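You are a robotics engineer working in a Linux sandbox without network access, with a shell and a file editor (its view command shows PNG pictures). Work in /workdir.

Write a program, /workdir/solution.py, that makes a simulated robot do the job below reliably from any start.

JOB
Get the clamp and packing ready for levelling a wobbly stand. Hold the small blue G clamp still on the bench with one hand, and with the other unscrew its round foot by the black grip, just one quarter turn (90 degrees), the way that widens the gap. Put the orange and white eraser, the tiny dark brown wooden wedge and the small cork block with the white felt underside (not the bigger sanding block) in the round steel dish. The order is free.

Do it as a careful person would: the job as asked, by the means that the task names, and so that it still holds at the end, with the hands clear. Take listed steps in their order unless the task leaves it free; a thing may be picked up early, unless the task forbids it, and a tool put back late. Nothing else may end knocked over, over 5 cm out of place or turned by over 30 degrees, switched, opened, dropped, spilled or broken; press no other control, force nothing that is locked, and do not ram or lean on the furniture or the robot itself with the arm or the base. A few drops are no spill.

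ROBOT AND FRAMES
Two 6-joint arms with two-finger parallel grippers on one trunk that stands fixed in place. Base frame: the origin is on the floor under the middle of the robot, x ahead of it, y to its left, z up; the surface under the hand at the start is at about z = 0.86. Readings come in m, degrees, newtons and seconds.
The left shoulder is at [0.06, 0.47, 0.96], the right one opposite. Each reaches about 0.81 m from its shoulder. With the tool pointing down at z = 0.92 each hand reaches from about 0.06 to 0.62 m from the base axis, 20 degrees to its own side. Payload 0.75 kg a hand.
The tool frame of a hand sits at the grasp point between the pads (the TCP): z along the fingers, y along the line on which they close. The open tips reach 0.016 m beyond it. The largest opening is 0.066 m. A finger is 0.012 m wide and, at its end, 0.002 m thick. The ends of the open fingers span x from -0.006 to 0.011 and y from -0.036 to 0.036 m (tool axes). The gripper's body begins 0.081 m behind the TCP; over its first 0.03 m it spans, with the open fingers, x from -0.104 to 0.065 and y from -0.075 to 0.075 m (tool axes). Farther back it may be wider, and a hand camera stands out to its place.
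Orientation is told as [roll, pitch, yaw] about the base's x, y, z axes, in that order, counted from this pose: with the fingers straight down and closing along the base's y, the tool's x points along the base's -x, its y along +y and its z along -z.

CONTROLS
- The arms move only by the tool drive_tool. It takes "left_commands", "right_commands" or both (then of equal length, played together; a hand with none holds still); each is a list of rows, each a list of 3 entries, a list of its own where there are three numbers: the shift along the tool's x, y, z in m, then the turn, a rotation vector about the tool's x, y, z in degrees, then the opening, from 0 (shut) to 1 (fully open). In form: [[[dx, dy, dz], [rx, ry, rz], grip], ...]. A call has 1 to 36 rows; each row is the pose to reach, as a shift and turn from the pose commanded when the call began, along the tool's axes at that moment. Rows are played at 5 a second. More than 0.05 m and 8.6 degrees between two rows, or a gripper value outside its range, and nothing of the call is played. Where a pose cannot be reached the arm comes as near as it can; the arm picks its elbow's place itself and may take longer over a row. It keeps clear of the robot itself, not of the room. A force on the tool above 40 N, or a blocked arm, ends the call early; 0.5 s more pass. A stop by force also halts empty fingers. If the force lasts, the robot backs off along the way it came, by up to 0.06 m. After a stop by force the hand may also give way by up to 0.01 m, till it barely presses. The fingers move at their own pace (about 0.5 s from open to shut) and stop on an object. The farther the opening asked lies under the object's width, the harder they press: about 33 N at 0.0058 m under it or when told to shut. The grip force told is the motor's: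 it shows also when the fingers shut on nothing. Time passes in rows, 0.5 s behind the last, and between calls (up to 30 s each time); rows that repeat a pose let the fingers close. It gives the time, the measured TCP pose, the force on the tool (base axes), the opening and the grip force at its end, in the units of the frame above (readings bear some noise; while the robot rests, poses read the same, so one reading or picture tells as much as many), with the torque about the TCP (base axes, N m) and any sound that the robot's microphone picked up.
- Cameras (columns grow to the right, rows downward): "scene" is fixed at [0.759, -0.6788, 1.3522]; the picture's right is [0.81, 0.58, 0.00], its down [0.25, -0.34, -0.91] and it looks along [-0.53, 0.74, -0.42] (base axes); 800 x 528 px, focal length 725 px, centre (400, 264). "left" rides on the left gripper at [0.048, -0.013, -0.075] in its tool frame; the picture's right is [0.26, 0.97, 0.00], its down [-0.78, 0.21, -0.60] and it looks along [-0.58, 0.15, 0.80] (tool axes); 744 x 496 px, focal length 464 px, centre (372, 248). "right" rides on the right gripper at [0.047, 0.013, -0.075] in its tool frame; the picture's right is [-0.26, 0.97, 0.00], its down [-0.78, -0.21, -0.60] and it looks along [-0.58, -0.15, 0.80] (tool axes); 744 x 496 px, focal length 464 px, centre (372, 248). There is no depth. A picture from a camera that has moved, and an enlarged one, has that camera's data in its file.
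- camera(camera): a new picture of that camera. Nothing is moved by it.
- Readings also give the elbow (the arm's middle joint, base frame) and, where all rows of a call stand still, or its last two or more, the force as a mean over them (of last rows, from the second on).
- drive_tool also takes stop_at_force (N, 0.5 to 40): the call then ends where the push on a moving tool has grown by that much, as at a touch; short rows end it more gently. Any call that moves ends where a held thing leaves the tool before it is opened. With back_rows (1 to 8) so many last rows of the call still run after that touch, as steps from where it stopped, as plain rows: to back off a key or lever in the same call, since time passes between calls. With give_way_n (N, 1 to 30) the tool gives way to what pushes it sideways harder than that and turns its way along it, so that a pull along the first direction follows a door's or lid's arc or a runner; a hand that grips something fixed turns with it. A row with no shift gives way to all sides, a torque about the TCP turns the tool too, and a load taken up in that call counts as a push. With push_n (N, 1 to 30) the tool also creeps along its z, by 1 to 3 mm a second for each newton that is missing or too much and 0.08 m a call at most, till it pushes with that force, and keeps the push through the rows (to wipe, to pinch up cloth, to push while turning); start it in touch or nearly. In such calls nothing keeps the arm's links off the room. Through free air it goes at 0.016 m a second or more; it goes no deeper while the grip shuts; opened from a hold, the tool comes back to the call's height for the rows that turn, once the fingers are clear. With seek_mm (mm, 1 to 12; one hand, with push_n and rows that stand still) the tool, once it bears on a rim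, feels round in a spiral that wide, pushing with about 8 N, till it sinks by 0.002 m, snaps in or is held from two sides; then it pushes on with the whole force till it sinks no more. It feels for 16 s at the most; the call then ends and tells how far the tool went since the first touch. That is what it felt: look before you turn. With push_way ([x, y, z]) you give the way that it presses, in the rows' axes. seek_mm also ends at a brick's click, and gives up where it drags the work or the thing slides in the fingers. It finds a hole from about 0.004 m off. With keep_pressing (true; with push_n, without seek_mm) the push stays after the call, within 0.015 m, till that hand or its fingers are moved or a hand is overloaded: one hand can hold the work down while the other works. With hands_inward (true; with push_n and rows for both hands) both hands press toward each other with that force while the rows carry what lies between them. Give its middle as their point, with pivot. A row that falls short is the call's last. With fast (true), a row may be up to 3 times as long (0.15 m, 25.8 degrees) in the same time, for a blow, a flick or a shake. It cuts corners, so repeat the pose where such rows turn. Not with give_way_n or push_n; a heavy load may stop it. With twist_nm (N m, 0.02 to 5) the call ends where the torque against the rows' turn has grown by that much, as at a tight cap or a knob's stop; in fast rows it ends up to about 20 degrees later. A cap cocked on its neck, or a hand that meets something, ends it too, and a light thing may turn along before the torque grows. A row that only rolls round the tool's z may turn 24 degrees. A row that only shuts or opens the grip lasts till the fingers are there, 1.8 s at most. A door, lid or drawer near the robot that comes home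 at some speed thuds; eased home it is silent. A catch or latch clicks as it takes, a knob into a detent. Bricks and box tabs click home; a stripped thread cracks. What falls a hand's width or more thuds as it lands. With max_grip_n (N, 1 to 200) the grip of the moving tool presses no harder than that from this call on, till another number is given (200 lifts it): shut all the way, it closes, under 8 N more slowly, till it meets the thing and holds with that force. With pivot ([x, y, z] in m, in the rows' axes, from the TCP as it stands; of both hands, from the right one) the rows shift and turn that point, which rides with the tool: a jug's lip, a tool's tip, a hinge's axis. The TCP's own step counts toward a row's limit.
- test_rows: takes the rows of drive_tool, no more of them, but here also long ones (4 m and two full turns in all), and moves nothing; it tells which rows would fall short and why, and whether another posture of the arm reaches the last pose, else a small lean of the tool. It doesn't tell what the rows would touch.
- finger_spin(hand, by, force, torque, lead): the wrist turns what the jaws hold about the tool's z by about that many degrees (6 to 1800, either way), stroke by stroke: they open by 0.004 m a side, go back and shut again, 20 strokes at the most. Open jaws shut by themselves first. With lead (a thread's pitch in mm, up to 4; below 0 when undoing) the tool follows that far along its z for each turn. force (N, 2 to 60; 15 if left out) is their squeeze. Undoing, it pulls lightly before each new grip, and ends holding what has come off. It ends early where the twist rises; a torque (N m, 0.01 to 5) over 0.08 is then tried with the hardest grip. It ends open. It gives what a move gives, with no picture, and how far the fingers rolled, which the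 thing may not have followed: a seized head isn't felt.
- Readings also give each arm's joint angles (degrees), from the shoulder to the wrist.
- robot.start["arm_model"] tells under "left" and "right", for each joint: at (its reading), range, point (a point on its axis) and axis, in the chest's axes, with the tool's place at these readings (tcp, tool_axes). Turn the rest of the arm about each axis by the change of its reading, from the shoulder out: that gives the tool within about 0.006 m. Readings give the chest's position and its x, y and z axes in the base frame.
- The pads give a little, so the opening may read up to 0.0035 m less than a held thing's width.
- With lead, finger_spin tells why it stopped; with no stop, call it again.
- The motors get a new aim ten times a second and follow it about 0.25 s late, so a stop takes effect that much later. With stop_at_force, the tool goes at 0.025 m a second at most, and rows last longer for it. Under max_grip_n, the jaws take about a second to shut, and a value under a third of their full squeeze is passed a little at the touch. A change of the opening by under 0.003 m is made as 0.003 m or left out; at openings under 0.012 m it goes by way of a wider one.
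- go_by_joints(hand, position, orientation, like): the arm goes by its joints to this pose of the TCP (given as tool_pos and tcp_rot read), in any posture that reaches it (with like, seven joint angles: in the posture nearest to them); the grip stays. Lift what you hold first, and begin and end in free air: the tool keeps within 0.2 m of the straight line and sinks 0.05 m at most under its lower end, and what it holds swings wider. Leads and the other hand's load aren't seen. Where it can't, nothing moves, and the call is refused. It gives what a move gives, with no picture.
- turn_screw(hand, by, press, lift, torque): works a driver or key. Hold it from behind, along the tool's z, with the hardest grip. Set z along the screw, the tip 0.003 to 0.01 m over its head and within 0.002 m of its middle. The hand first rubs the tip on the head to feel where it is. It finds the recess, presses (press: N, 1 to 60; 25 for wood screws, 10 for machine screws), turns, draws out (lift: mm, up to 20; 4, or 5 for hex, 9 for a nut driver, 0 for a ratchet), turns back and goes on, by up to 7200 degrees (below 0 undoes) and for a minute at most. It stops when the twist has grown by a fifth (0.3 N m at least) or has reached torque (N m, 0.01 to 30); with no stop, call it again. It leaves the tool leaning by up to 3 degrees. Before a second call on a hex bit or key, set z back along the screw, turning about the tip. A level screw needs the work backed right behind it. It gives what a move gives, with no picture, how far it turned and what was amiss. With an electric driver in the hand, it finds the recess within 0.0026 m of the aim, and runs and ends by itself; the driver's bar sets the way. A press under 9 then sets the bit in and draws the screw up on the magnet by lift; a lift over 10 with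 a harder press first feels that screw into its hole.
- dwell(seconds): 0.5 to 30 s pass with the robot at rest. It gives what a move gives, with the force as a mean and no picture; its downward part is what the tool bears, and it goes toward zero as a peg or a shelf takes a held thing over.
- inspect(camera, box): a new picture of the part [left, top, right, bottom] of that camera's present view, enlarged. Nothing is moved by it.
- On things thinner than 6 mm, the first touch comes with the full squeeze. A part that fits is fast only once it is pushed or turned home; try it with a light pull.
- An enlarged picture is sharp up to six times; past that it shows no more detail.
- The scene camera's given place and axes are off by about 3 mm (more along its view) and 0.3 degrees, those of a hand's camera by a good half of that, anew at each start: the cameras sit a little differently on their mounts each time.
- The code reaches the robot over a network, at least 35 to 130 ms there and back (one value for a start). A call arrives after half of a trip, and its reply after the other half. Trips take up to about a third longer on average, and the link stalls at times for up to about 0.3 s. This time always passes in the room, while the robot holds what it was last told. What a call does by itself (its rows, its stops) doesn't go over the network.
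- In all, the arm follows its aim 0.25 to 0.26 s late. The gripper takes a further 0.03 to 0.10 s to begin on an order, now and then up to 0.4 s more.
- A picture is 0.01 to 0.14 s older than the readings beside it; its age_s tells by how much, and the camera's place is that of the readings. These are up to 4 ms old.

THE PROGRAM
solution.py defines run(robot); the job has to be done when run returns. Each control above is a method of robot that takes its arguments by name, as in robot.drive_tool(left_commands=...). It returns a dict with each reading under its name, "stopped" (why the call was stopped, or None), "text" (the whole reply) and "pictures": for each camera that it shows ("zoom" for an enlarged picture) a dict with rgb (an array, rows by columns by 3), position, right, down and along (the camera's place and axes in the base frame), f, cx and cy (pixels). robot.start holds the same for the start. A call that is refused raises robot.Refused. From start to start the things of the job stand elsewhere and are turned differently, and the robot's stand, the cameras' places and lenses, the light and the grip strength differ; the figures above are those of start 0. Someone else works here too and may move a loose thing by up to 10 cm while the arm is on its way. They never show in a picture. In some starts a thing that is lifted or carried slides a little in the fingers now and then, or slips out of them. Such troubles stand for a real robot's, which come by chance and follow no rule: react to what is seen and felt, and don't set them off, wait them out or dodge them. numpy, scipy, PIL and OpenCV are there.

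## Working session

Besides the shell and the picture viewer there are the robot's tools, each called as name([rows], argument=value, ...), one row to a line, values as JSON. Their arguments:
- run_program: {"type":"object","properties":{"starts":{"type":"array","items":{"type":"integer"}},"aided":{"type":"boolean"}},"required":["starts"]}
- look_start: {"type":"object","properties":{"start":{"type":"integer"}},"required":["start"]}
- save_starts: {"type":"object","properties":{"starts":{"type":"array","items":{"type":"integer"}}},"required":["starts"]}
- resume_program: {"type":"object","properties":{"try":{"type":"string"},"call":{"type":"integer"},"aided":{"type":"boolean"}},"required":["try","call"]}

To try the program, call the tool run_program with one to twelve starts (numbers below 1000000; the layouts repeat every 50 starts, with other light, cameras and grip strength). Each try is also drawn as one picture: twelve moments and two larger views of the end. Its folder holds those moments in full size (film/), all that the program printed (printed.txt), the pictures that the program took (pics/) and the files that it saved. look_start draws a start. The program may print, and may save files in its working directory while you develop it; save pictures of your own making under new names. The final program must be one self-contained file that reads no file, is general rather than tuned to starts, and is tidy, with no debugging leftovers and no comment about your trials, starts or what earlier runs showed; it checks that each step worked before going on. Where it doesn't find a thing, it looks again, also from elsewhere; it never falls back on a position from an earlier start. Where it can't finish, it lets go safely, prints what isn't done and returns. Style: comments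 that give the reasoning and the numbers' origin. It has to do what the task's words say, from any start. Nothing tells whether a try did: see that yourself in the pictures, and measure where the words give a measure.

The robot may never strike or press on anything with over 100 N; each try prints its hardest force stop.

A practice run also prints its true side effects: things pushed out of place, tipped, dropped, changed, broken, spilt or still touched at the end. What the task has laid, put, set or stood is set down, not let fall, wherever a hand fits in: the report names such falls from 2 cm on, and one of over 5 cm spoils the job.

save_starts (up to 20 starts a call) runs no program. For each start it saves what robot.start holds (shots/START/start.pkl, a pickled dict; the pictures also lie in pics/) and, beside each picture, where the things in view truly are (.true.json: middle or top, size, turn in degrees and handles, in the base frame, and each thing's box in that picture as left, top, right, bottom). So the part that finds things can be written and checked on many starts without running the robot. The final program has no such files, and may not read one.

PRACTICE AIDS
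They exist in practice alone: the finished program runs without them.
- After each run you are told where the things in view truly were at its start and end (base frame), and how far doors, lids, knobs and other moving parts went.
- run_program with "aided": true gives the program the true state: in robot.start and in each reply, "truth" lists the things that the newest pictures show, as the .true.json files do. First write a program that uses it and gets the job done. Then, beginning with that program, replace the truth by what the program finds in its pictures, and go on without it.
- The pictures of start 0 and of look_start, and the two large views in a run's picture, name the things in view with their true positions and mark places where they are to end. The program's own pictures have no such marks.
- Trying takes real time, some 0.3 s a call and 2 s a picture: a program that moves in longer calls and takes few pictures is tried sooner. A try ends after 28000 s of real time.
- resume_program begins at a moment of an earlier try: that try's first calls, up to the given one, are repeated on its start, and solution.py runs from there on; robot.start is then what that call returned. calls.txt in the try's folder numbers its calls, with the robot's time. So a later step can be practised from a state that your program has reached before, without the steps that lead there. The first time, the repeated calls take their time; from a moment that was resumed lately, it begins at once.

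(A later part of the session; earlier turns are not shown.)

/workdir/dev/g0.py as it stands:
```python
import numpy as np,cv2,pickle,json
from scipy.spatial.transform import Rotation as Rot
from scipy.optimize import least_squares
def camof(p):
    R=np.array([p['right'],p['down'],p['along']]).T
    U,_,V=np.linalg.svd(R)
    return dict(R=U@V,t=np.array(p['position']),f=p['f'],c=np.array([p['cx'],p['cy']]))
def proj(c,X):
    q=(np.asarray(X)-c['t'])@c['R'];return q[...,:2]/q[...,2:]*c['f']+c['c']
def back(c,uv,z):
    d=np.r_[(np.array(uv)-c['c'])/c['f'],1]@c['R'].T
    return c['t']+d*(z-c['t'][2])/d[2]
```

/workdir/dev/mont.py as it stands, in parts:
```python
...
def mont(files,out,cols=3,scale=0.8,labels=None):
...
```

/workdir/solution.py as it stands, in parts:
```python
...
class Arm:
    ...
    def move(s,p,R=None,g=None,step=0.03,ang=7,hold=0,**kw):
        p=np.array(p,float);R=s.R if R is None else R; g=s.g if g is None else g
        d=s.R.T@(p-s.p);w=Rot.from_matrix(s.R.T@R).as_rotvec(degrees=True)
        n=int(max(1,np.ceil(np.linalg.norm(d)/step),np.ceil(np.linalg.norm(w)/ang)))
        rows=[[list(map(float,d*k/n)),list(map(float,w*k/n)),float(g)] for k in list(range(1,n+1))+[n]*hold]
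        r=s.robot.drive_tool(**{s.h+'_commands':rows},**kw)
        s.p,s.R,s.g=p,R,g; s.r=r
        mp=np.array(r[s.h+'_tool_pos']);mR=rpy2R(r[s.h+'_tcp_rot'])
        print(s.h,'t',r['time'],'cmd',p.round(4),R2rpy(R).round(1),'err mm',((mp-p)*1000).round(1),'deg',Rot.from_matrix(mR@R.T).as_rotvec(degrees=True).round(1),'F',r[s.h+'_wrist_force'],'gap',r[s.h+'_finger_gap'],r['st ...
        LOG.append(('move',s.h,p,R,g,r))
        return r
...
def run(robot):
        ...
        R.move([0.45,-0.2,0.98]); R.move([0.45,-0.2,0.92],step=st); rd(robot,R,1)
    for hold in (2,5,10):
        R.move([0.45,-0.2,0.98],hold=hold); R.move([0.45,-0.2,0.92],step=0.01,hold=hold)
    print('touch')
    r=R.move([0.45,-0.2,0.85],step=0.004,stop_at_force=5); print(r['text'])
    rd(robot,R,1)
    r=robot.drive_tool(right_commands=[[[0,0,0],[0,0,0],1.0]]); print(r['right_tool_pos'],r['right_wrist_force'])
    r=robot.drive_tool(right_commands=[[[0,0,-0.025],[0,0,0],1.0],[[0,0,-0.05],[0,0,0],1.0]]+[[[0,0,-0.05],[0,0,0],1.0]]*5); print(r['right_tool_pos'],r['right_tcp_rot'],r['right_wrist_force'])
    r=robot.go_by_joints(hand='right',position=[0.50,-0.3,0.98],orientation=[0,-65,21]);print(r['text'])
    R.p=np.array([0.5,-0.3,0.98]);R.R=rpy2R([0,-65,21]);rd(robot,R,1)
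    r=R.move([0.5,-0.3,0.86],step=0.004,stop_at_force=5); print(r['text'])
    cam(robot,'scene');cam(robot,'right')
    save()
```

```bash
cd /workdir; grep -E "^(right t|left t|   dw|small|slow|touch|\[)" runs/004_start5/printed.txt | cut -c1-170
```

```text
left t 2.2 cmd [0.35 0.3  1.1 ] [0.6 0.2 0.1] err mm [ 2.7 -3.4 -5.4] deg [ 0.1  1.1 -0.1] F [14.1, -8.7, 8.2] gap 0.066 None []
right t 4.1 cmd [ 0.45 -0.2   1.  ] [ 0.  0. 45.] err mm [-4.6 -3.6  2.1] deg [-0.1  0.3 -0.2] F [-17.7, -11.4, -4.9] gap 0.066 None []
   dwell 0.5 err mm [-3.7 -3.4  1.8] deg [-0.1  0.2 -0.2] F [-16.4, -9.6, -5.9]
   dwell 0.5 err mm [-3.4 -3.3  2. ] deg [ 0.   0.1 -0.2] F [-16.1, -9.6, -4.4]
   dwell 1 err mm [-3.  -3.4  2.1] deg [ 0.   0.1 -0.2] F [-13.0, -8.2, -3.0]
   dwell 2 err mm [-2.5 -3.2  2.3] deg [ 0.1  0.1 -0.2] F [-9.9, -7.0, -2.5]
right t 11.2 cmd [ 0.45 -0.2   0.95] [ 0.  0. 45.] err mm [1.8 0.3 8.3] deg [ 0.5 -0.6 -0.1] F [4.0, 2.0, 6.5] gap 0.066 None []
   dwell 0.5 err mm [1.6 0.2 7.4] deg [ 0.4 -0.6 -0.1] F [4.5, 2.1, 6.2]
   dwell 0.5 err mm [1.4 0.2 7.1] deg [ 0.5 -0.5 -0.1] F [3.3, 1.9, 5.4]
   dwell 1 err mm [1.3 0.2 6.4] deg [ 0.4 -0.4 -0.1] F [2.0, 0.8, 4.7]
   dwell 2 err mm [0.8 0.3 5.7] deg [ 0.4 -0.4 -0.1] F [-0.8, -1.8, 4.0]
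small steps down
right t 18.1 cmd [ 0.45  -0.2    0.948] [ 0.  0. 45.] err mm [1.2 0.5 6.9] deg [ 0.4 -0.4 -0.1] F [-0.6, -1.3, 4.6] gap 0.066 None []
right t 18.9 cmd [ 0.45  -0.2    0.946] [ 0.  0. 45.] err mm [1.4 1.  6.5] deg [ 0.5 -0.5 -0.1] F [4.4, 3.7, 5.8] gap 0.066 None []
right t 19.6 cmd [ 0.45  -0.2    0.944] [ 0.  0. 45.] err mm [1.4 0.6 7. ] deg [ 0.5 -0.5 -0.1] F [4.9, 3.1, 6.6] gap 0.066 None []
right t 20.4 cmd [ 0.45  -0.2    0.942] [ 0.  0. 45.] err mm [0.9 0.5 6.5] deg [ 0.5 -0.5 -0.1] F [5.4, 2.6, 7.3] gap 0.066 None []
right t 21.1 cmd [ 0.45 -0.2   0.94] [ 0.  0. 45.] err mm [1.1 0.8 6.5] deg [ 0.5 -0.5 -0.1] F [4.3, 2.6, 6.5] gap 0.066 None []
small steps up
right t 21.9 cmd [ 0.45  -0.2    0.942] [ 0.  0. 45.] err mm [1.1 0.8 4.1] deg [ 0.5 -0.5 -0.1] F [-4.7, -4.0, 1.5] gap 0.066 None []
right t 22.6 cmd [ 0.45  -0.2    0.944] [ 0.  0. 45.] err mm [0.4 0.4 1.9] deg [ 0.3 -0.3 -0.1] F [-0.7, -0.2, 1.2] gap 0.066 None []
right t 23.4 cmd [ 0.45  -0.2    0.946] [ 0.  0. 45.] err mm [-0.8 -0.3  0. ] deg [ 0.1 -0.  -0.1] F [-6.2, -4.4, -3.1] gap 0.066 None []
right t 24.1 cmd [ 0.45  -0.2    0.948] [ 0.  0. 45.] err mm [-1.4 -1.  -2. ] deg [-0.1  0.2 -0.1] F [-13.9, -10.1, -5.8] gap 0.066 None []
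right t 24.9 cmd [ 0.45 -0.2   0.95] [ 0.  0. 45.] err mm [-1.7 -1.2 -3.6] deg [-0.1  0.4 -0.1] F [-12.3, -9.9, -5.9] gap 0.066 None []
small steps x
right t 25.6 cmd [ 0.452 -0.2    0.95 ] [ 0.  0. 45.] err mm [-1.7 -0.2 -0.3] deg [ 0.1 -0.  -0.1] F [-17.7, -11.5, -4.9] gap 0.066 None []
right t 26.4 cmd [ 0.454 -0.2    0.95 ] [ 0.  0. 45.] err mm [-2.6 -1.   1.1] deg [ 0.2 -0.1 -0.1] F [-17.4, -11.7, -4.7] gap 0.066 None []
right t 27.1 cmd [ 0.456 -0.2    0.95 ] [ 0.  0. 45.] err mm [-2.3 -0.7  1.5] deg [ 0.1 -0.  -0.2] F [-18.2, -11.2, -5.6] gap 0.066 None []
right t 27.9 cmd [ 0.458 -0.2    0.95 ] [ 0.  0. 45.] err mm [-2.6 -0.6  1.1] deg [ 0.2 -0.1 -0.2] F [-18.1, -12.0, -6.1] gap 0.066 None []
right t 28.6 cmd [ 0.46 -0.2   0.95] [ 0.  0. 45.] err mm [-1.9 -0.8  1.2] deg [ 0.2 -0.1 -0.2] F [-17.9, -11.5, -5.7] gap 0.066 None []
right t 29.4 cmd [ 0.458 -0.2    0.95 ] [ 0.  0. 45.] err mm [ 0.1 -0.9  1.4] deg [ 0.2 -0.1 -0.2] F [-6.7, -5.0, -1.3] gap 0.066 None []
right t 30.1 cmd [ 0.456 -0.2    0.95 ] [ 0.  0. 45.] err mm [ 2.1 -0.8  1.3] deg [ 0.2 -0.1 -0.2] F [6.6, 3.4, 3.4] gap 0.066 None []
right t 30.9 cmd [ 0.454 -0.2    0.95 ] [ 0.  0. 45.] err mm [ 1.6 -0.7 -1.2] deg [ 0.   0.3 -0.1] F [11.8, 7.0, 4.9] gap 0.066 None []
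right t 31.6 cmd [ 0.452 -0.2    0.95 ] [ 0.  0. 45.] err mm [ 1.6 -0.8 -3.4] deg [-0.3  0.6 -0.1] F [14.2, 8.8, 3.5] gap 0.066 None []
right t 32.4 cmd [ 0.45 -0.2   0.95] [ 0.  0. 45.] err mm [ 1.1 -1.  -7. ] deg [-0.5  0.9 -0.1] F [17.7, 11.4, 2.8] gap 0.066 None []
small steps y
right t 33.1 cmd [ 0.45  -0.198  0.95 ] [ 0.  0. 45.] err mm [ 0.2 -1.6 -7. ] deg [-0.5  0.9 -0.1] F [10.6, 6.9, 1.3] gap 0.066 None []
right t 33.9 cmd [ 0.45  -0.196  0.95 ] [ 0.  0. 45.] err mm [-1.4 -1.7 -6.9] deg [-0.5  0.9 -0.1] F [-7.6, -6.4, -7.0] gap 0.066 None []
right t 34.6 cmd [ 0.45  -0.194  0.95 ] [ 0.  0. 45.] err mm [-1.6 -2.8 -6.4] deg [-0.4  0.8 -0.1] F [-4.9, -3.0, -4.6] gap 0.066 None []
right t 35.4 cmd [ 0.45  -0.192  0.95 ] [ 0.  0. 45.] err mm [-1.1 -2.9 -4.6] deg [-0.3  0.6 -0.1] F [-11.0, -9.5, -7.4] gap 0.066 None []
right t 36.1 cmd [ 0.45 -0.19  0.95] [ 0.  0. 45.] err mm [-1.7 -2.9 -3.4] deg [-0.2  0.5 -0.1] F [-11.8, -10.3, -6.4] gap 0.066 None []
slow moves
right t 37.1 cmd [ 0.45 -0.2   0.98] [ 0.  0. 45.] err mm [ -4.   -0.5 -16. ] deg [-0.9  1.6 -0.1] F [-3.3, -1.5, -10.0] gap 0.066 None []
right t 38.8 cmd [ 0.45 -0.2   0.92] [ 0.  0. 45.] err mm [0.4 1.6 6.6] deg [ 0.6 -0.6 -0.1] F [4.1, 3.4, 5.8] gap 0.066 None []
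   dwell 1 err mm [0.5 1.4 5.8] deg [ 0.5 -0.5 -0.1] F [2.3, 1.6, 5.7]
right t 41.3 cmd [ 0.45 -0.2   0.98] [ 0.  0. 45.] err mm [ -2.3  -0.6 -16.5] deg [-0.9  1.6 -0.1] F [-2.0, -2.0, -9.3] gap 0.066 None []
right t 44.3 cmd [ 0.45 -0.2   0.92] [ 0.  0. 45.] err mm [1.7 1.7 7.1] deg [ 0.6 -0.6 -0.1] F [4.4, 3.7, 6.5] gap 0.066 None []
   dwell 1 err mm [1.7 1.5 6.4] deg [ 0.5 -0.5 -0.1] F [3.0, 3.1, 5.1]
right t 46.8 cmd [ 0.45 -0.2   0.98] [ 0.  0. 45.] err mm [ -1.5  -3.9 -19. ] deg [-0.9  1.6 -0.2] F [-2.9, -1.0, -7.6] gap 0.066 None []
right t 53.3 cmd [ 0.45 -0.2   0.92] [ 0.  0. 45.] err mm [0.9 0.4 7.3] deg [ 0.6 -0.6 -0.1] F [5.1, 2.3, 6.8] gap 0.066 None []
   dwell 1 err mm [0.5 0.4 6.6] deg [ 0.5 -0.5 -0.1] F [4.0, 1.6, 4.9]
right t 56.2 cmd [ 0.45 -0.2   0.98] [ 0.  0. 45.] err mm [ -0.4  -0.6 -14.9] deg [-0.8  1.6 -0.1] F [-5.0, -1.6, -9.8] gap 0.066 None []
right t 58.3 cmd [ 0.45 -0.2   0.92] [ 0.  0. 45.] err mm [1.4 0.9 6.7] deg [ 0.5 -0.5 -0.1] F [1.8, 1.1, 6.0] gap 0.066 None []
right t 60.3 cmd [ 0.45 -0.2   0.98] [ 0.  0. 45.] err mm [  0.8   0.3 -15.2] deg [-0.8  1.4 -0.1] F [-3.5, -2.2, -8.2] gap 0.066 None []
right t 63.0 cmd [ 0.45 -0.2   0.92] [ 0.  0. 45.] err mm [0.7 1.  5.9] deg [ 0.5 -0.5 -0.1] F [3.4, 2.1, 6.5] gap 0.066 None []
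right t 66.0 cmd [ 0.45 -0.2   0.98] [ 0.  0. 45.] err mm [ -0.1   0.3 -13.2] deg [-0.8  1.6 -0. ] F [0.7, -0.2, -7.4] gap 0.066 None []
right t 69.8 cmd [ 0.45 -0.2   0.92] [ 0.  0. 45.] err mm [0.5 1.2 6.7] deg [ 0.4 -0.4 -0.1] F [4.1, 2.5, 5.0] gap 0.066 None []
touch
right t 73.3 cmd [ 0.45 -0.2   0.85] [ 0.  0. 45.] err mm [ 1.5  1.8 27. ] deg [ 0.6 -0.7 -0.3] F [0.7, 0.6, 0.5] gap 0.0657 stopped in row 15 (right hand): the force on 
   dwell 1 err mm [-0.5  0.7 27.1] deg [ 0.2 -0.1  0.2] F [-0.3, 0.2, -1.1]
[0.4495, -0.1994, 0.8771] [-0.6, 1.0, -0.2]
[0.4467, -0.201, 0.9127] [0.4, 1.6, 45.3] [0.9, -0.3, -6.7]
   dwell 1 err mm [  0.4   1.  -14.9] deg [-0.8  1.9  0.4] F [12.8, 6.8, -2.4]
right t 83.0 cmd [ 0.5  -0.3   0.86] [  0. -65.  21.] err mm [-1.100e+00 -1.000e-01  1.045e+02] deg [-0.5  1.2  0.2] F [-0.8, 0.1, -3.4] gap 0.066 stopped in row 4 (right
```

```bash
cd /workdir; cat > dev/kin.py <<'E'
import numpy as np
from scipy.spatial.transform import Rotation as Rot
R0=np.diag([-1.,1,-1])
def rpy2R(r): return Rot.from_euler('xyz',r,degrees=True).as_matrix()@R0
UP,FORE,HAND=0.30585,0.300,0.1997
SH={'left':np.array([0.06,0.47,0.96]),'right':np.array([0.06,-0.47,0.96])}
# tool frame in the last link's frame (link x = along the fingers, link y = closing line)
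TOOL=np.array([[0,0,1.],[0,1,0],[-1,0,0]])
def fk(h,q):
    a,s,e,r,p,t=np.radians(q)
    A=Rot.from_euler('ZY',[a,-s]);B=Rot.from_euler('ZY',[a,e-s])
    R=(B*Rot.from_euler('XYX',[r,p,t])).as_matrix()@TOOL
    return SH[h]+A.apply([UP,0,0])+B.apply([FORE,0,0])+HAND*R[:,2],R
def ik(h,P,R):
    w=P-HAND*R[...,2]-SH[h]
    d=np.linalg.norm(w,axis=-1);a=np.arctan2(w[...,1],w[...,0])
    e=np.arccos(np.clip((d*d-UP**2-FORE**2)/(2*UP*FORE),-1,1))
    s=np.arcsin(w[...,2]/d)+np.arctan2(FORE*np.sin(e),UP+FORE*np.cos(e))
    B=Rot.from_euler('ZY',np.stack([a,e-s],-1))
    rpt=(B.inv()*Rot.from_matrix(R@TOOL.T)).as_euler('XYX')
    return np.degrees(np.concatenate([np.stack([a,s,e],-1),rpt],-1))
E
python3 - <<'E'
import sys;sys.path.insert(0,'dev')
from kin import *
import pickle
np.set_printoptions(suppress=True,linewidth=200,precision=2)
for f in ('runs/003_start0','runs/004_start5'):
  prev={}
  for e in pickle.load(open(f+'/log.pkl','rb')):
    if e[0]=='move':
        _,h,p,R,g,r=e
        qc=ik(h,p,R);qm=ik(h,np.array(r[h+'_tool_pos']),rpy2R(r[h+'_tcp_rot']))
        assert np.allclose(fk(h,qc)[0],p)
        print(h[0],qm.round(1),'moved',(qm-prev.get(h,qm)).round(1),'lag',(qc-qm), r[h+'_joint angles'] if h not in prev else '')
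        prev[h]=qm
E
```

```text
l [-30.5  81.2  75.   -0.   97.8 -30.3] moved [0. 0. 0. 0. 0. 0.] lag [-0.11  1.17  0.41  0.33 -0.2  -0.18] [30.4, -2.4, 0.0, 86.1, 0.1, 97.9, 30.3]
r [ 48.1  50.   39.1   0.2 100.8   3.3] moved [0. 0. 0. 0. 0. 0.] lag [-0.1  -0.44 -0.39 -0.19  0.16 -0.34] [48.1, 28.8, 0.0, 50.1, 0.2, 101.0, 3.2]
r [ 47.9  49.8  50.1   0.3  90.7 -41.8] moved [ -0.1  -0.3  11.1   0.1 -10.1 -45.1] lag [ 0.04  1.15  0.35 -0.27 -0.24 -0.26] 
r [ 47.9  49.8  58.4   0.3  81.7 -41.9] moved [-0.   0.1  8.3  0.  -9.  -0.2] lag [ 0.06  0.26  0.33 -0.3  -0.34 -0.1 ] 
r [ 47.9  49.6  62.1   0.3  76.8 -41.9] moved [ 0.  -0.3  3.7 -0.1 -4.9  0. ] lag [ 0.04 -0.73  0.39 -0.25 -0.4  -0.11] 
r [ 53.8  32.2  36.  -14.8 106.   51.7] moved [  5.8 -17.3 -26.1 -15.1  29.2  93.6] lag [ 0.02 -0.15  0.17 -0.24 -0.    0.48] 
r [ 55.2  21.    4.9  -0.3 105.9 -34.6] moved [  1.4 -11.3 -31.1  14.6  -0.1 -86.3] lag [-0.22  0.66  1.82  0.26 -0.99 -0.45] 
r [ 55.1  20.8   5.9  -0.  105.3   9.4] moved [-0.1 -0.2  1.   0.2 -0.6 44.1] lag [-0.13  0.83  0.86  0.03 -0.44  0.48] 
r [36.9 77.2 95.3  0.4 72.8 -2.2] moved [-18.2  56.4  89.4   0.4 -32.5 -11.7] lag [-0.08  1.32  0.67 -0.38 -0.26  0.04] 
r [ 36.6  76.4 100.2   0.5  65.5  -2.6] moved [-0.2 -0.8  4.9  0.1 -7.3 -0.3] lag [ 0.17 -0.62  0.55 -0.47 -0.49  0.36] 
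r [41.2 52.2 59.4  0.8 53.5 -0.8] moved [  4.5 -24.2 -40.8   0.4 -12.    1.8] lag [ 0.29 -0.7  -0.87 -0.49 -0.44  0.11] 
r [42.2 40.1 48.1 -0.2 42.7  0.6] moved [  1.  -12.2 -11.3  -1.1 -10.8   1.4] lag [ 0.05 -0.5  -0.5   0.02 -0.7  -0.29] 
r [42.2 83.9 77.7  0.4 96.2  0.3] moved [ 0.1 43.8 29.7  0.6 53.5 -0.3] lag [ 0.26  0.94  0.38 -0.4   0.56  0.22] 
l [-13.2  64.3  71.   -0.4  83.9  18.6] moved [ 17.3 -16.9  -4.   -0.4 -14.   48.9] lag [-0.06 -0.35 -0.35  0.44 -0.57  0.19] 
l [-13.1  61.2  79.1  -0.6  71.7  19. ] moved [  0.1  -3.1   8.2  -0.1 -12.2   0.4] lag [-0.15 -0.3   0.73  0.57 -0.69 -0.22] 
l [-32.5  40.8  34.3   7.6  83.9 -32.2] moved [-19.4 -20.4 -44.9   8.1  12.2 -51.2] lag [-0.2  -0.59 -0.83  0.5   0.2  -0.41] 
l [-33.8  37.5  40.6  11.6  77.4 -53.5] moved [ -1.4  -3.3   6.4   4.1  -6.5 -21.3] lag [-0.13 -0.15  1.02  0.45 -0.8  -0.36] 
l [-44.8  35.5  34.1   0.2  56.8  -0.3] moved [-11.   -2.   -6.5 -11.5 -20.6  53.2] lag [-0.17 -0.36 -0.46 -0.16 -0.31  0.28] 
l [-49.7  34.8  27.6   0.2  96.6  -4.8] moved [-4.9 -0.7 -6.5 -0.  39.8 -4.5] lag [-0.06 -0.32 -0.12 -0.15  0.4   0.02] 
l [-49.7  34.9  34.9   0.   89.7 -49.5] moved [ -0.    0.1   7.3  -0.1  -6.9 -44.7] lag [-0.05  0.29  1.52 -0.02 -0.95 -0.25] 
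l [-30.6  81.1  75.   -0.1  97.6 -30.6] moved [0. 0. 0. 0. 0. 0.] lag [-0.02  1.33  0.47  0.48 -0.14 -0.06] [30.6, -2.3, 0.0, 86.2, 0.0, 97.6, 30.6]
r [ 34.6  56.3  58.7   0.   87.9 -10.2] moved [0. 0. 0. 0. 0. 0.] lag [ 0.06 -1.06 -1.28 -0.05 -0.1  -0.14] [34.6, 22.5, 0.0, 69.9, 0.0, 87.9, -10.2]
r [ 34.6  54.5  64.3   0.   79.4 -10.3] moved [-0.1 -1.8  5.6  0.  -8.5 -0.2] lag [ 0.11 -0.55  0.73 -0.05 -0.47  0.02] 
r [ 34.6  54.2  64.5   0.1  79.2 -10.3] moved [ 0.  -0.3  0.2  0.  -0.2  0. ] lag [ 0.07 -0.36  0.76 -0.09 -0.63 -0.01] 
r [ 34.6  54.2  64.9   0.1  78.6 -10.3] moved [ 0.  -0.   0.4  0.  -0.6  0. ] lag [ 0.05 -0.4   0.62 -0.13 -0.33 -0.03] 
r [ 34.6  54.2  65.2   0.1  78.3 -10.3] moved [-0.  -0.   0.3  0.  -0.3 -0. ] lag [ 0.09 -0.47  0.6  -0.13 -0.38  0.01] 
r [ 34.6  54.2  65.7   0.1  77.8 -10.3] moved [ 0.  -0.   0.5 -0.  -0.5  0. ] lag [ 0.06 -0.55  0.37 -0.13 -0.24 -0.01] 
r [ 34.6  54.   65.8   0.1  77.5 -10.3] moved [ 0.  -0.2  0.1 -0.  -0.3  0. ] lag [ 0.05 -0.49  0.47 -0.13 -0.28 -0.02] 
r [ 34.6  54.   65.9   0.1  77.4 -10.3] moved [ 0.  -0.   0.1  0.  -0.1 -0. ] lag [ 0.05 -0.39  0.18 -0.13  0.13 -0.02] 
r [ 34.7  54.   65.8   0.1  77.7 -10.2] moved [ 0.  -0.1 -0.  -0.1  0.3  0. ] lag [ 0.02 -0.24 -0.03 -0.07  0.17 -0.07] 
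r [ 34.7  54.   65.9   0.1  78.  -10.3] moved [-0.   0.1  0.1  0.   0.3 -0. ] lag [ 0.02 -0.22 -0.36 -0.12  0.22 -0.05] 
r [ 34.7  54.   65.9   0.1  78.3 -10.2] moved [-0.  -0.  -0.  -0.1  0.3  0. ] lag [ 0.03 -0.11 -0.57 -0.06  0.24 -0.06] 
r [ 34.6  54.   65.8   0.1  78.5 -10.3] moved [-0.   0.  -0.1  0.1  0.2 -0. ] lag [ 0.06 -0.04 -0.77 -0.15  0.4  -0.01] 
r [ 34.6  54.   65.1   0.1  78.8 -10.3] moved [-0.  -0.  -0.7 -0.   0.2 -0. ] lag [-0.05 -0.35 -0.63 -0.12  0.36 -0.12] 
r [ 34.4  54.   64.9   0.1  78.9 -10.5] moved [-0.2  0.  -0.2  0.   0.2 -0.2] lag [-0.02 -0.72 -0.95 -0.14  0.41 -0.09] 
r [ 34.3  53.5  64.1   0.1  79.4 -10.5] moved [-0.1 -0.5 -0.8 -0.   0.5 -0. ] lag [-0.04 -0.59 -0.66 -0.12  0.15 -0.22] 
r [ 34.2  53.3  63.7   0.1  79.4 -10.6] moved [-0.1 -0.2 -0.3  0.  -0.  -0.1] lag [-0.06 -0.68 -0.9  -0.14  0.39 -0.23] 
r [ 34.   52.9  63.    0.1  79.7 -10.8] moved [-0.2 -0.4 -0.7  0.   0.3 -0.2] lag [ 0.01 -0.59 -0.73 -0.14  0.32 -0.17] 
r [ 34.   52.9  63.    0.1  79.7 -10.8] moved [-0.  0. -0.  0.  0. -0.] lag [ 0.15 -0.27 -0.16 -0.14  0.07 -0.02] 
r [ 34.   52.9  63.    0.1  79.7 -10.8] moved [ 0. -0. -0. -0. -0.  0.] lag [ 0.28  0.09  0.4  -0.14 -0.13  0.1 ] 
r [ 34.2  52.9  63.5   0.2  79.6 -10.8] moved [ 0.2  0.   0.5  0.  -0.1  0.1] lag [ 0.24  0.4   0.42 -0.16 -0.25  0.17] 
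r [ 34.3  52.9  63.9   0.1  79.6 -10.6] moved [ 0.2 -0.   0.4 -0.1 -0.   0.2] lag [ 0.22  0.76  0.57 -0.09 -0.43  0.14] 
r [ 34.5  52.9  64.6   0.1  79.3 -10.4] moved [ 0.1  0.   0.7  0.  -0.3  0.1] lag [ 0.22  1.09  0.4  -0.12 -0.34  0.14] 
r [ 34.7  52.9  64.6   0.1  79.3 -10.2] moved [ 0.2 -0.  -0.   0.   0.   0.2] lag [ 0.22  0.87  0.04 -0.12 -0.21  0.14] 
r [ 35.   52.9  64.7   0.1  79.3 -10. ] moved [ 0.3  0.1  0.1  0.  -0.   0.3] lag [ 0.12  0.58 -0.4  -0.13 -0.05  0.04] 
r [35.1 52.9 64.6  0.1 79.3 -9.9] moved [ 0.1  0.  -0.1  0.  -0.   0.1] lag [ 0.22  0.33 -0.72 -0.14  0.11  0.15] 
r [35.2 52.9 64.3  0.1 79.3 -9.7] moved [ 0.2 -0.  -0.4 -0.   0.   0.2] lag [ 0.25  0.1  -0.73 -0.1   0.21  0.17] 
r [35.5 52.9 64.   0.1 79.4 -9.5] moved [ 0.2 -0.  -0.3  0.   0.1  0.2] lag [ 0.21 -0.12 -0.86 -0.12  0.21  0.13] 
r [ 34.8  53.9  62.2   0.2  83.5 -10.1] moved [-0.6  0.9 -1.8  0.1  4.1 -0.6] lag [-0.15  1.04 -1.44 -0.18  0.62 -0.24] 
r [ 34.8  53.2  68.4   0.1  74.  -10.2] moved [-0.1 -0.7  6.2 -0.  -9.5 -0.1] lag [-0.07 -0.65  0.24 -0.15 -0.1  -0.13] 
r [ 34.7  53.6  61.8   0.2  83.6 -10.2] moved [-0.   0.4 -6.6  0.   9.6 -0. ] lag [-0.03  1.34 -1.06 -0.18  0.53 -0.11] 
r [ 34.7  53.   67.9   0.1  74.3 -10.3] moved [-0.  -0.6  6.2 -0.  -9.4 -0.1] lag [ 0.01 -0.46  0.66 -0.15 -0.32 -0.05] 
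r [ 34.3  53.7  62.6   0.2  83.  -10.5] moved [-0.3  0.7 -5.4  0.   8.8 -0.2] lag [ 0.36  1.16 -1.82 -0.17  1.12  0.17] 
r [ 34.6  53.3  68.4   0.1  74.1 -10.3] moved [ 0.3 -0.5  5.8 -0.  -8.9  0.1] lag [ 0.08 -0.74  0.23 -0.15 -0.19  0.02] 
r [ 34.6  53.3  61.1   0.2  84.  -10.3] moved [-0.   0.1 -7.2  0.   9.9 -0. ] lag [ 0.11  1.55 -0.41 -0.19  0.19  0.03] 
r [ 34.6  53.   68.1   0.1  74.2 -10.3] moved [ 0.1 -0.3  7.  -0.1 -9.7  0. ] lag [ 0.06 -0.5   0.5  -0.13 -0.31 -0.01] 
r [ 34.6  53.1  60.8   0.1  83.9 -10.3] moved [-0.   0.1 -7.3 -0.   9.7  0. ] lag [ 0.07  1.79 -0.08 -0.11  0.22 -0.02] 
r [ 34.7  53.1  68.4   0.1  74.  -10.2] moved [ 0.1 -0.   7.6  0.  -9.9  0. ] lag [ 0.   -0.56  0.24 -0.13 -0.12 -0.06] 
r [ 34.7  53.2  60.6   0.2  84.4 -10.4] moved [-0.   0.1 -7.7  0.1 10.3 -0.1] lag [ 0.04  1.66  0.1  -0.19 -0.2   0.06] 
r [ 34.7  53.1  68.2   0.1  74.3 -10.2] moved [  0.1  -0.2   7.5  -0.1 -10.1   0.2] lag [-0.04 -0.55  0.43 -0.11 -0.38 -0.11] 
r [ 34.7  49.8  72.8   0.1  66.1 -10. ] moved [ 0.  -3.2  4.6 -0.  -8.2  0.2] lag [-0.05 -2.38  1.54 -0.06 -3.01 -0.33] 
r [  21.1   76.4  119.3  179.8   16.6 -179.8] moved [ -13.6   26.6   46.5  179.7  -49.5 -169.9] lag [   0.06  -19.2     3.25 -359.52   23.75  359.71] 
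```

```bash
cd /workdir; cat > dev/col0.py <<'E'
import sys;sys.path.insert(0,'dev')
from g0 import *
import itertools
def box(x0,x1,y0,y1,z0,z1): return np.array(list(itertools.product((x0,x1),(y0,y1),(z0,z1))))/1000
def prism(r,n,x0,x1,y,z):
    a=(np.arange(n)+.5)*2*np.pi/n
    return np.array([[x,y+r*np.cos(b),z+r*np.sin(b)] for x in (x0,x1) for b in a])/1000
def ring(r,z,n=32):
    a=np.arange(n)*2*np.pi/n;return np.stack([r*np.cos(a),r*np.sin(a),0*a+z],1)/1000
M={'small G clamp':[('blue',box(-54,54,20,36,0,24)),('blue',box(30,54,-36,20,0,24)),('blue',box(-54,-38,-36,20,0,24)),('black',prism(11.9,8,93.5,138.5,-25,12))],
'eraser':[('orange',box(-30,9,-11,11,0,12)),('white',box(11,31,-11,11,0,12))],
'mahogany wedge':[('wedge',np.array([[-22,-10,0],[-22,10,0],[22,-10,0],[22,10,0],[-22,-10,20],[-22,10,20],[22,-10,4],[22,10,4]])/1000)],
'felt-faced cork rubbing block':[('cork',box(-30,30,-22.5,22.5,4,32))],
'steel parts dish':[('steel',ring(72,42))]}
def truth(s):
    T={}
    for c in ('scene','left','right'):
        for t in json.load(open(f'shots/{s}/pics/000_{c}.true.json'))['things']: T[t['name']]=t
    return T
def place(t,V): return V@Rot.from_euler('z',t['yaw'],degrees=True).as_matrix().T+[*t['centre'][:2],0.86]
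if __name__=='__main__':
  from mont import mont
  T=truth(0);ims=[]
  for k in range(1,6):
    f=f'runs/003_start0/pics/00{k}_zoom.png';im=cv2.imread(f);c=camof(json.load(open(f[:-3]+'json')))
    c['t']=c['t']+[-0.0005,-0.0055,0]
    for n,ps in M.items():
        for cl,V in ps:
            uv=proj(c,place(T[n],V))-.5
            cv2.polylines(im,[(cv2.convexHull(uv.astype(np.float32))*16).astype(int)],True,(0,255,0),1,cv2.LINE_AA,4)
    if k==5:
        for r,z in ((75,42),(60,0),(58,2)):
            uv=proj(c,place(T['steel parts dish'],ring(r,z)))-.5
            cv2.polylines(im,[(uv*16).astype(int)],True,(0,0,255),1,cv2.LINE_AA,4)
    ims.append(im)
  mont(ims,'v/a.jpg',2,1)
E
python3 dev/col0.py
```

```text
(no output)
```

View /workdir/v/a.jpg

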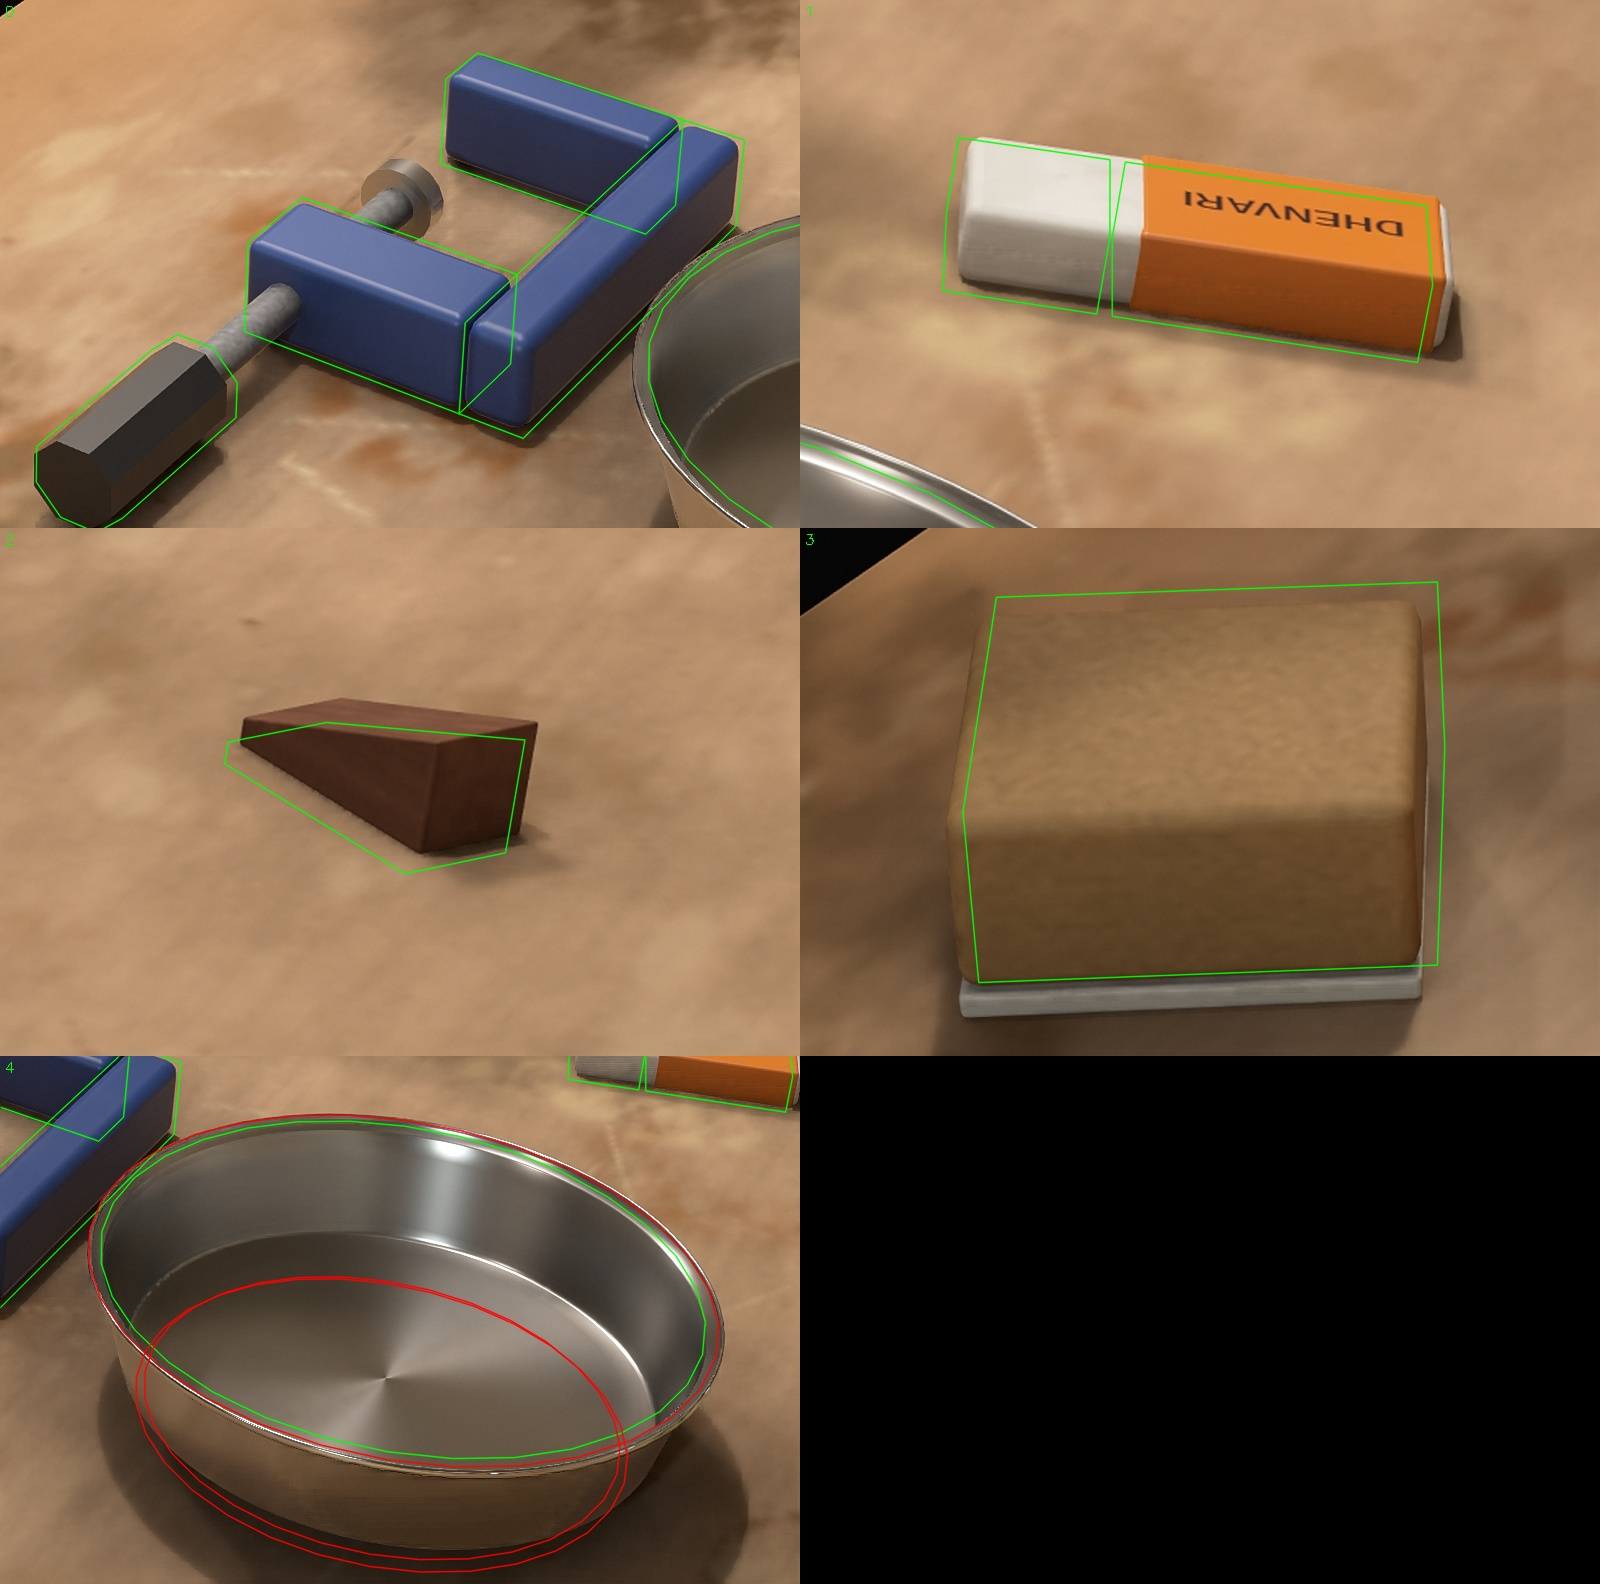

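```bash
cd /workdir; mkdir -p src; cat > src/10_kin.py <<'E'
# ------------------------------------------------------------------ kinematics
DOWN = np.diag([-1.0, 1.0, -1.0])        # tool axes at roll = pitch = yaw = 0
UP = np.array([0.0, 0.0, 1.0])
# Tool axes in the last link's frame, whose x runs along the fingers.
TOOL_IN_LINK = np.array([[0.0, 0, 1], [0, 1, 0], [-1, 0, 0]])


def pose(position=(0, 0, 0), axes=np.eye(3)):
    """4 x 4 pose(s) from position(s) and axes given as columns."""
    shape = np.broadcast_shapes(np.shape(position)[:-1], np.shape(axes)[:-2])
    out = np.zeros(shape + (4, 4))
    out[..., :3, :3], out[..., :3, 3], out[..., 3, 3] = axes, position, 1.0
    return out


def turn(axis, degrees):
    """Pose(s) that only turn, about the named axis."""
    vector = np.multiply.outer(np.asarray(degrees, float), np.eye(3)["xyz".index(axis)])
    return pose(axes=Rotation.from_rotvec(vector, degrees=True).as_matrix())


def apply(where, points):
    return points @ np.swapaxes(where[..., :3, :3], -1, -2) + where[..., None, :3, 3]


def shifted(where, shift):
    return pose(where[..., :3, 3] + shift, where[..., :3, :3])


def rotvec(axes):
    return Rotation.from_matrix(axes).as_rotvec(degrees=True)


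def apart(a, b):
    """Distance (m) and angle (degrees) between two poses."""
    return norm(a[:3, 3] - b[:3, 3]), norm(rotvec(a[:3, :3] @ b[:3, :3].T))


def line(a, b, step=0.02, degrees=5.0):
    """Poses on the straight way from a (left out) to b."""
    distance, angle = apart(a, b)
    n = int(max(1, np.ceil(distance / step), np.ceil(angle / degrees)))
    s = np.arange(1, n + 1)[:, None] / n
    swing = Rotation.from_rotvec(s * rotvec(b[:3, :3] @ a[:3, :3].T), degrees=True)
    return pose(a[:3, 3] + s * (b[:3, 3] - a[:3, 3]), swing.as_matrix() @ a[:3, :3])


class Chain:
    """One arm's closed-form kinematics, elbow up. Joints, in degrees: azimuth, rise of the
    upper arm, bend of the elbow, roll of the forearm, bend of the wrist, roll of the hand."""

    # Inside the ranges of arm_model, and clear of the stretched elbow and the straight
    # wrist, where a small step of the tool needs a large one of the joints.
    LOW = np.array([-100, 12, 14, -110, 14, -165])
    HIGH = np.array([100, 125, 150, 110, 120, 165])

    def __init__(self, model, chest):
        shoulder, elbow, wrist = np.array(model["point"])[[1, 3, 5]]
        self.shoulder = shoulder + chest
        self.upper, self.fore = norm(elbow - shoulder), norm(wrist - elbow)
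        self.hand = norm(model["tcp"] - wrist)

    def forward(self, joints):
        q = np.radians(joints)
        upper = Rotation.from_euler("ZY", np.stack([q[..., 0], -q[..., 1]], -1))
        fore = Rotation.from_euler("ZY", np.stack([q[..., 0], q[..., 2] - q[..., 1]], -1))
        axes = (fore * Rotation.from_euler("XYX", q[..., 3:])).as_matrix() @ TOOL_IN_LINK
        wrist = self.shoulder + upper.apply([self.upper, 0, 0]) + fore.apply([self.fore, 0, 0])
        return pose(wrist + self.hand * axes[..., 2], axes)

    def inverse(self, tool):
        """Joints for the pose(s); out of reach, the elbow comes out straight."""
        wrist = tool[..., :3, 3] - self.hand * tool[..., :3, 2] - self.shoulder
        span, a, b = norm(wrist, axis=-1), self.upper, self.fore
        azimuth = np.arctan2(wrist[..., 1], wrist[..., 0])
        bend = np.arccos(np.clip((span ** 2 - a * a - b * b) / (2 * a * b), -1, 1))
        rise = np.arcsin(wrist[..., 2] / span) + np.arctan2(b * np.sin(bend), a + b * np.cos(bend))
        fore = Rotation.from_euler("ZY", np.stack([azimuth, bend - rise], -1)).as_matrix()
        m = np.swapaxes(fore, -1, -2) @ tool[..., :3, :3] @ TOOL_IN_LINK.T
        return np.degrees(np.stack([azimuth, rise, bend,
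                                    np.arctan2(m[..., 1, 0], -m[..., 2, 0]),
                                    np.arccos(np.clip(m[..., 0, 0], -1, 1)),
                                    np.arctan2(m[..., 0, 1], m[..., 0, 2])], -1))

    def slack(self, tool):
        """Degrees that the tightest joint has left at the pose(s); below 0: out of reach."""
        q = self.inverse(tool)
        return np.minimum(q - self.LOW, self.HIGH - q).min(-1)


E
cat > src/00_head.py <<'E'
import itertools

import cv2
import numpy as np
from numpy.linalg import inv, norm
from scipy import ndimage
from scipy.spatial.transform import Rotation

E
cat > dev/exp_arm.py <<'E'
import pickle
LOG=[]
class Arm:
    def __init__(s,robot,name):
        s.robot,s.name=robot,name
        s.chain=Chain(robot.start['arm_model'][name],np.array([0,0,0.96]))
        s.read(robot.start); s.grip=1.0
        s.lag=np.array([[-.15,-.55,-.85,-.35,-.35,-.2],[.15,1.4,.5,.35,.35,.2]])
        s.sync()
    def read(s,r):
        s.reply=r
        s.tool=pose(r[s.name+'_tool_pos'],Rotation.from_euler('xyz',r[s.name+'_tcp_rot'],degrees=True).as_matrix()@DOWN)
        s.q=s.chain.inverse(s.tool)
    def sync(s):
        r=s.reply;s.aim=s.tool
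        s.read(s.robot.go_by_joints(hand=s.name,position=r[s.name+'_tool_pos'],orientation=r[s.name+'_tcp_rot'],like=r[s.name+'_joint angles']))
    def play(s,poses,**kw):
        for i in range(0,len(poses),36):
            ch=poses[i:i+36];rel=inv(s.aim)@ch
            rows=[[t[:3,3].tolist(),rotvec(t[:3,:3]).tolist(),s.grip] for t in rel]
            r=s.robot.drive_tool(**{s.name+'_commands':rows},**kw);s.aim=ch[-1];s.read(r)
            if r['stopped']: print('STOP',r['stopped']);break
        return r
    def follow(s,qs,tag=''):
        q0=s.q.copy();qc=s.chain.inverse(s.aim);at=s.q.copy();out=[];last=s.aim
        lag=qc-at
        for q in qs:
            d=q-at;mv=np.abs(d)>np.array([.05,.05,.07,.15,.15,.3])
            lag=np.where(mv,np.where(d>0,s.lag[1],s.lag[0]),np.clip(lag,s.lag[0]*.6,s.lag[1]*.6));at=np.where(mv,q,at)
            T=s.chain.forward(at+lag);out+=list(line(last,T,0.049,8.4));last=T
        s.play(np.array(out+[last]))
        LOG.append(('mv',s.name,tag,q0,qs[-1],at+lag,s.q.copy(),d))
    def travel(s,T):
        q1=s.chain.inverse(T);d,a=apart(s.tool,T)
        n=int(max(3,d/0.025,np.abs(q1-s.q).max()/5));u=np.arange(1,n+1)/n;u=np.sin(u*np.pi/2)
        s.follow(s.q+u[:,None]*(q1-s.q),'travel');s.rep(T,'travel')
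    def straight(s,T,step=0.008):
        s.follow(s.chain.inverse(line(s.tool,T,step,3)),'straight');s.rep(T,'straight')
    def rep(s,T,tag):
        print(s.name,tag,'err',((s.tool-T)[:3,3]*1000).round(1),round(apart(s.tool,T)[1],1),'dq',(s.q-s.chain.inverse(T)).round(2),'q',s.q.round(0))
def truth(robot):
    return {t['name']:t for t in robot.start['truth']}
def snap(robot,c,tag):
    r=robot.camera(camera=c);LOG.append(('cam',c,tag,r));return r
def frame(t): return pose([*t['centre'][:2],0.86])@turn('z',t['yaw'])
def lean_for(A,F,pt,extra=0,flip=(0,180)):
    best=None
    for f in flip:
      for lean in range(-20,50,5):
        for roll in (0,-10,10):
            T=F@pose(pt)@turn('z',f)@turn('y',-lean)@turn('x',roll)@pose(axes=DOWN)
            V=shifted(T,T[:3,:3]@[0.02,0,-0.05]+UP*0.025)
            if min(A.chain.slack(T),A.chain.slack(V))>2:
                c=abs(lean-extra)+abs(roll)*2+abs(A.chain.inverse(T)[5])*0.1
                if best is None or c<best[0]: best=(c,T)
    return best and best[1]
def visit(robot,A,T,tag):
    if T is None: print('no pose',tag);return
    V=shifted(T,T[:3,:3]@[0.02,0,-0.05]+UP*0.025)
    hi=shifted(V,T[:3,:3]@[0.02,0,-0.05]+UP*0.02)
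    A.travel(hi);snap(robot,A.name,tag+' far')
    A.straight(V);snap(robot,A.name,tag+' near')
    A.straight(V);A.straight(V)
    A.straight(hi,0.02)
def run(robot):
    np.set_printoptions(suppress=True,linewidth=200)
    T=truth(robot);LOG.append(('start',robot.start))
    L,R=Arm(robot,'left'),Arm(robot,'right')
    p=robot.start['pictures']['scene'];C=np.array([p['right'],p['down'],p['along']])
    N=['small G clamp','steel parts dish','eraser','mahogany wedge','felt-faced cork rubbing block']
    for n in N:
        q=C@(np.array(T[n]['centre'])-p['position']);u=q[:2]/q[2]*p['f']+[400,264];w=p['f']/q[2]*(0.16 if n in N[:2] else 0.10)
        b=[max(0,u[0]-w),max(0,u[1]-w*.66),min(800,u[0]+w),min(528,u[1]+w*.66)]
        LOG.append(('zoom',n,robot.inspect(camera='scene',box=[int(x) for x in b])))
    park=lambda A,sg:A.travel(pose([0.30,sg*0.40,1.08])@turn('z',-sg*15)@pose(axes=DOWN))
    park(L,1)
    visit(robot,R,lean_for(R,frame(T[N[4]]),[0,0,0.03],25),N[4])
    visit(robot,R,lean_for(R,frame(T[N[0]]),[0.116,-0.025,0.025],20,(180,)),N[0])
    D=pose([*T[N[1]]['centre'][:2],0.86]);az=lambda A:np.degrees(np.arctan2(*(D[:3,3]-A.chain.shoulder)[1::-1]))
    visit(robot,R,lean_for(R,D@turn('z',az(R)),[-0.04,0,0.06],20,(0,)),N[1])
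    park(R,-1)
    visit(robot,L,lean_for(L,frame(T[N[3]]),[0,0,0.02],20),N[3])
    visit(robot,L,lean_for(L,frame(T[N[2]]),[0,0,0.02],20),N[2])
    visit(robot,L,lean_for(L,D@turn('z',az(L)),[-0.04,0,0.06],20,(0,)),N[1])
    visit(robot,L,lean_for(L,frame(T[N[0]]),[-0.03,0.028,0.025],30,(0,)),N[0])
    park(L,1);snap(robot,'scene','parked')
    pickle.dump(LOG,open('log.pkl','wb'))
E
cat src/00_head.py src/10_kin.py dev/exp_arm.py > solution.py; python3 - <<'E'
import sys;sys.path.insert(0,'dev');sys.path.insert(0,'.')
import solution as S,kin,pickle,numpy as np
d=pickle.load(open('shots/0/start.pkl','rb'));c=S.Chain(d['arm_model']['right'],np.array([0,0,.96]))
q=np.array([[30,50,60,20,70,-40.],[30,50,60,-50,30,140.]]);print(c.inverse(c.forward(q)),c.forward(q[0]),kin.fk('right',q[0]))
E
```

```text
[[ 30.  50.  60.  20.  70. -40.]
 [ 30.  50.  60. -50.  30. 140.]] [[-0.42681404 -0.90433764 -0.00179086  0.48576274]
 [-0.8404137   0.39591143  0.37007964 -0.15007078]
 [-0.33396793  0.15946026 -0.9289983   0.95664397]
 [ 0.          0.          0.          1.        ]] (array([ 0.48576057, -0.15007564,  0.95667928]), array([[-0.42681404, -0.90433764, -0.00179086],
       [-0.8404137 ,  0.39591143,  0.37007964],
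       [-0.33396793,  0.15946026, -0.9289983 ]]))
```

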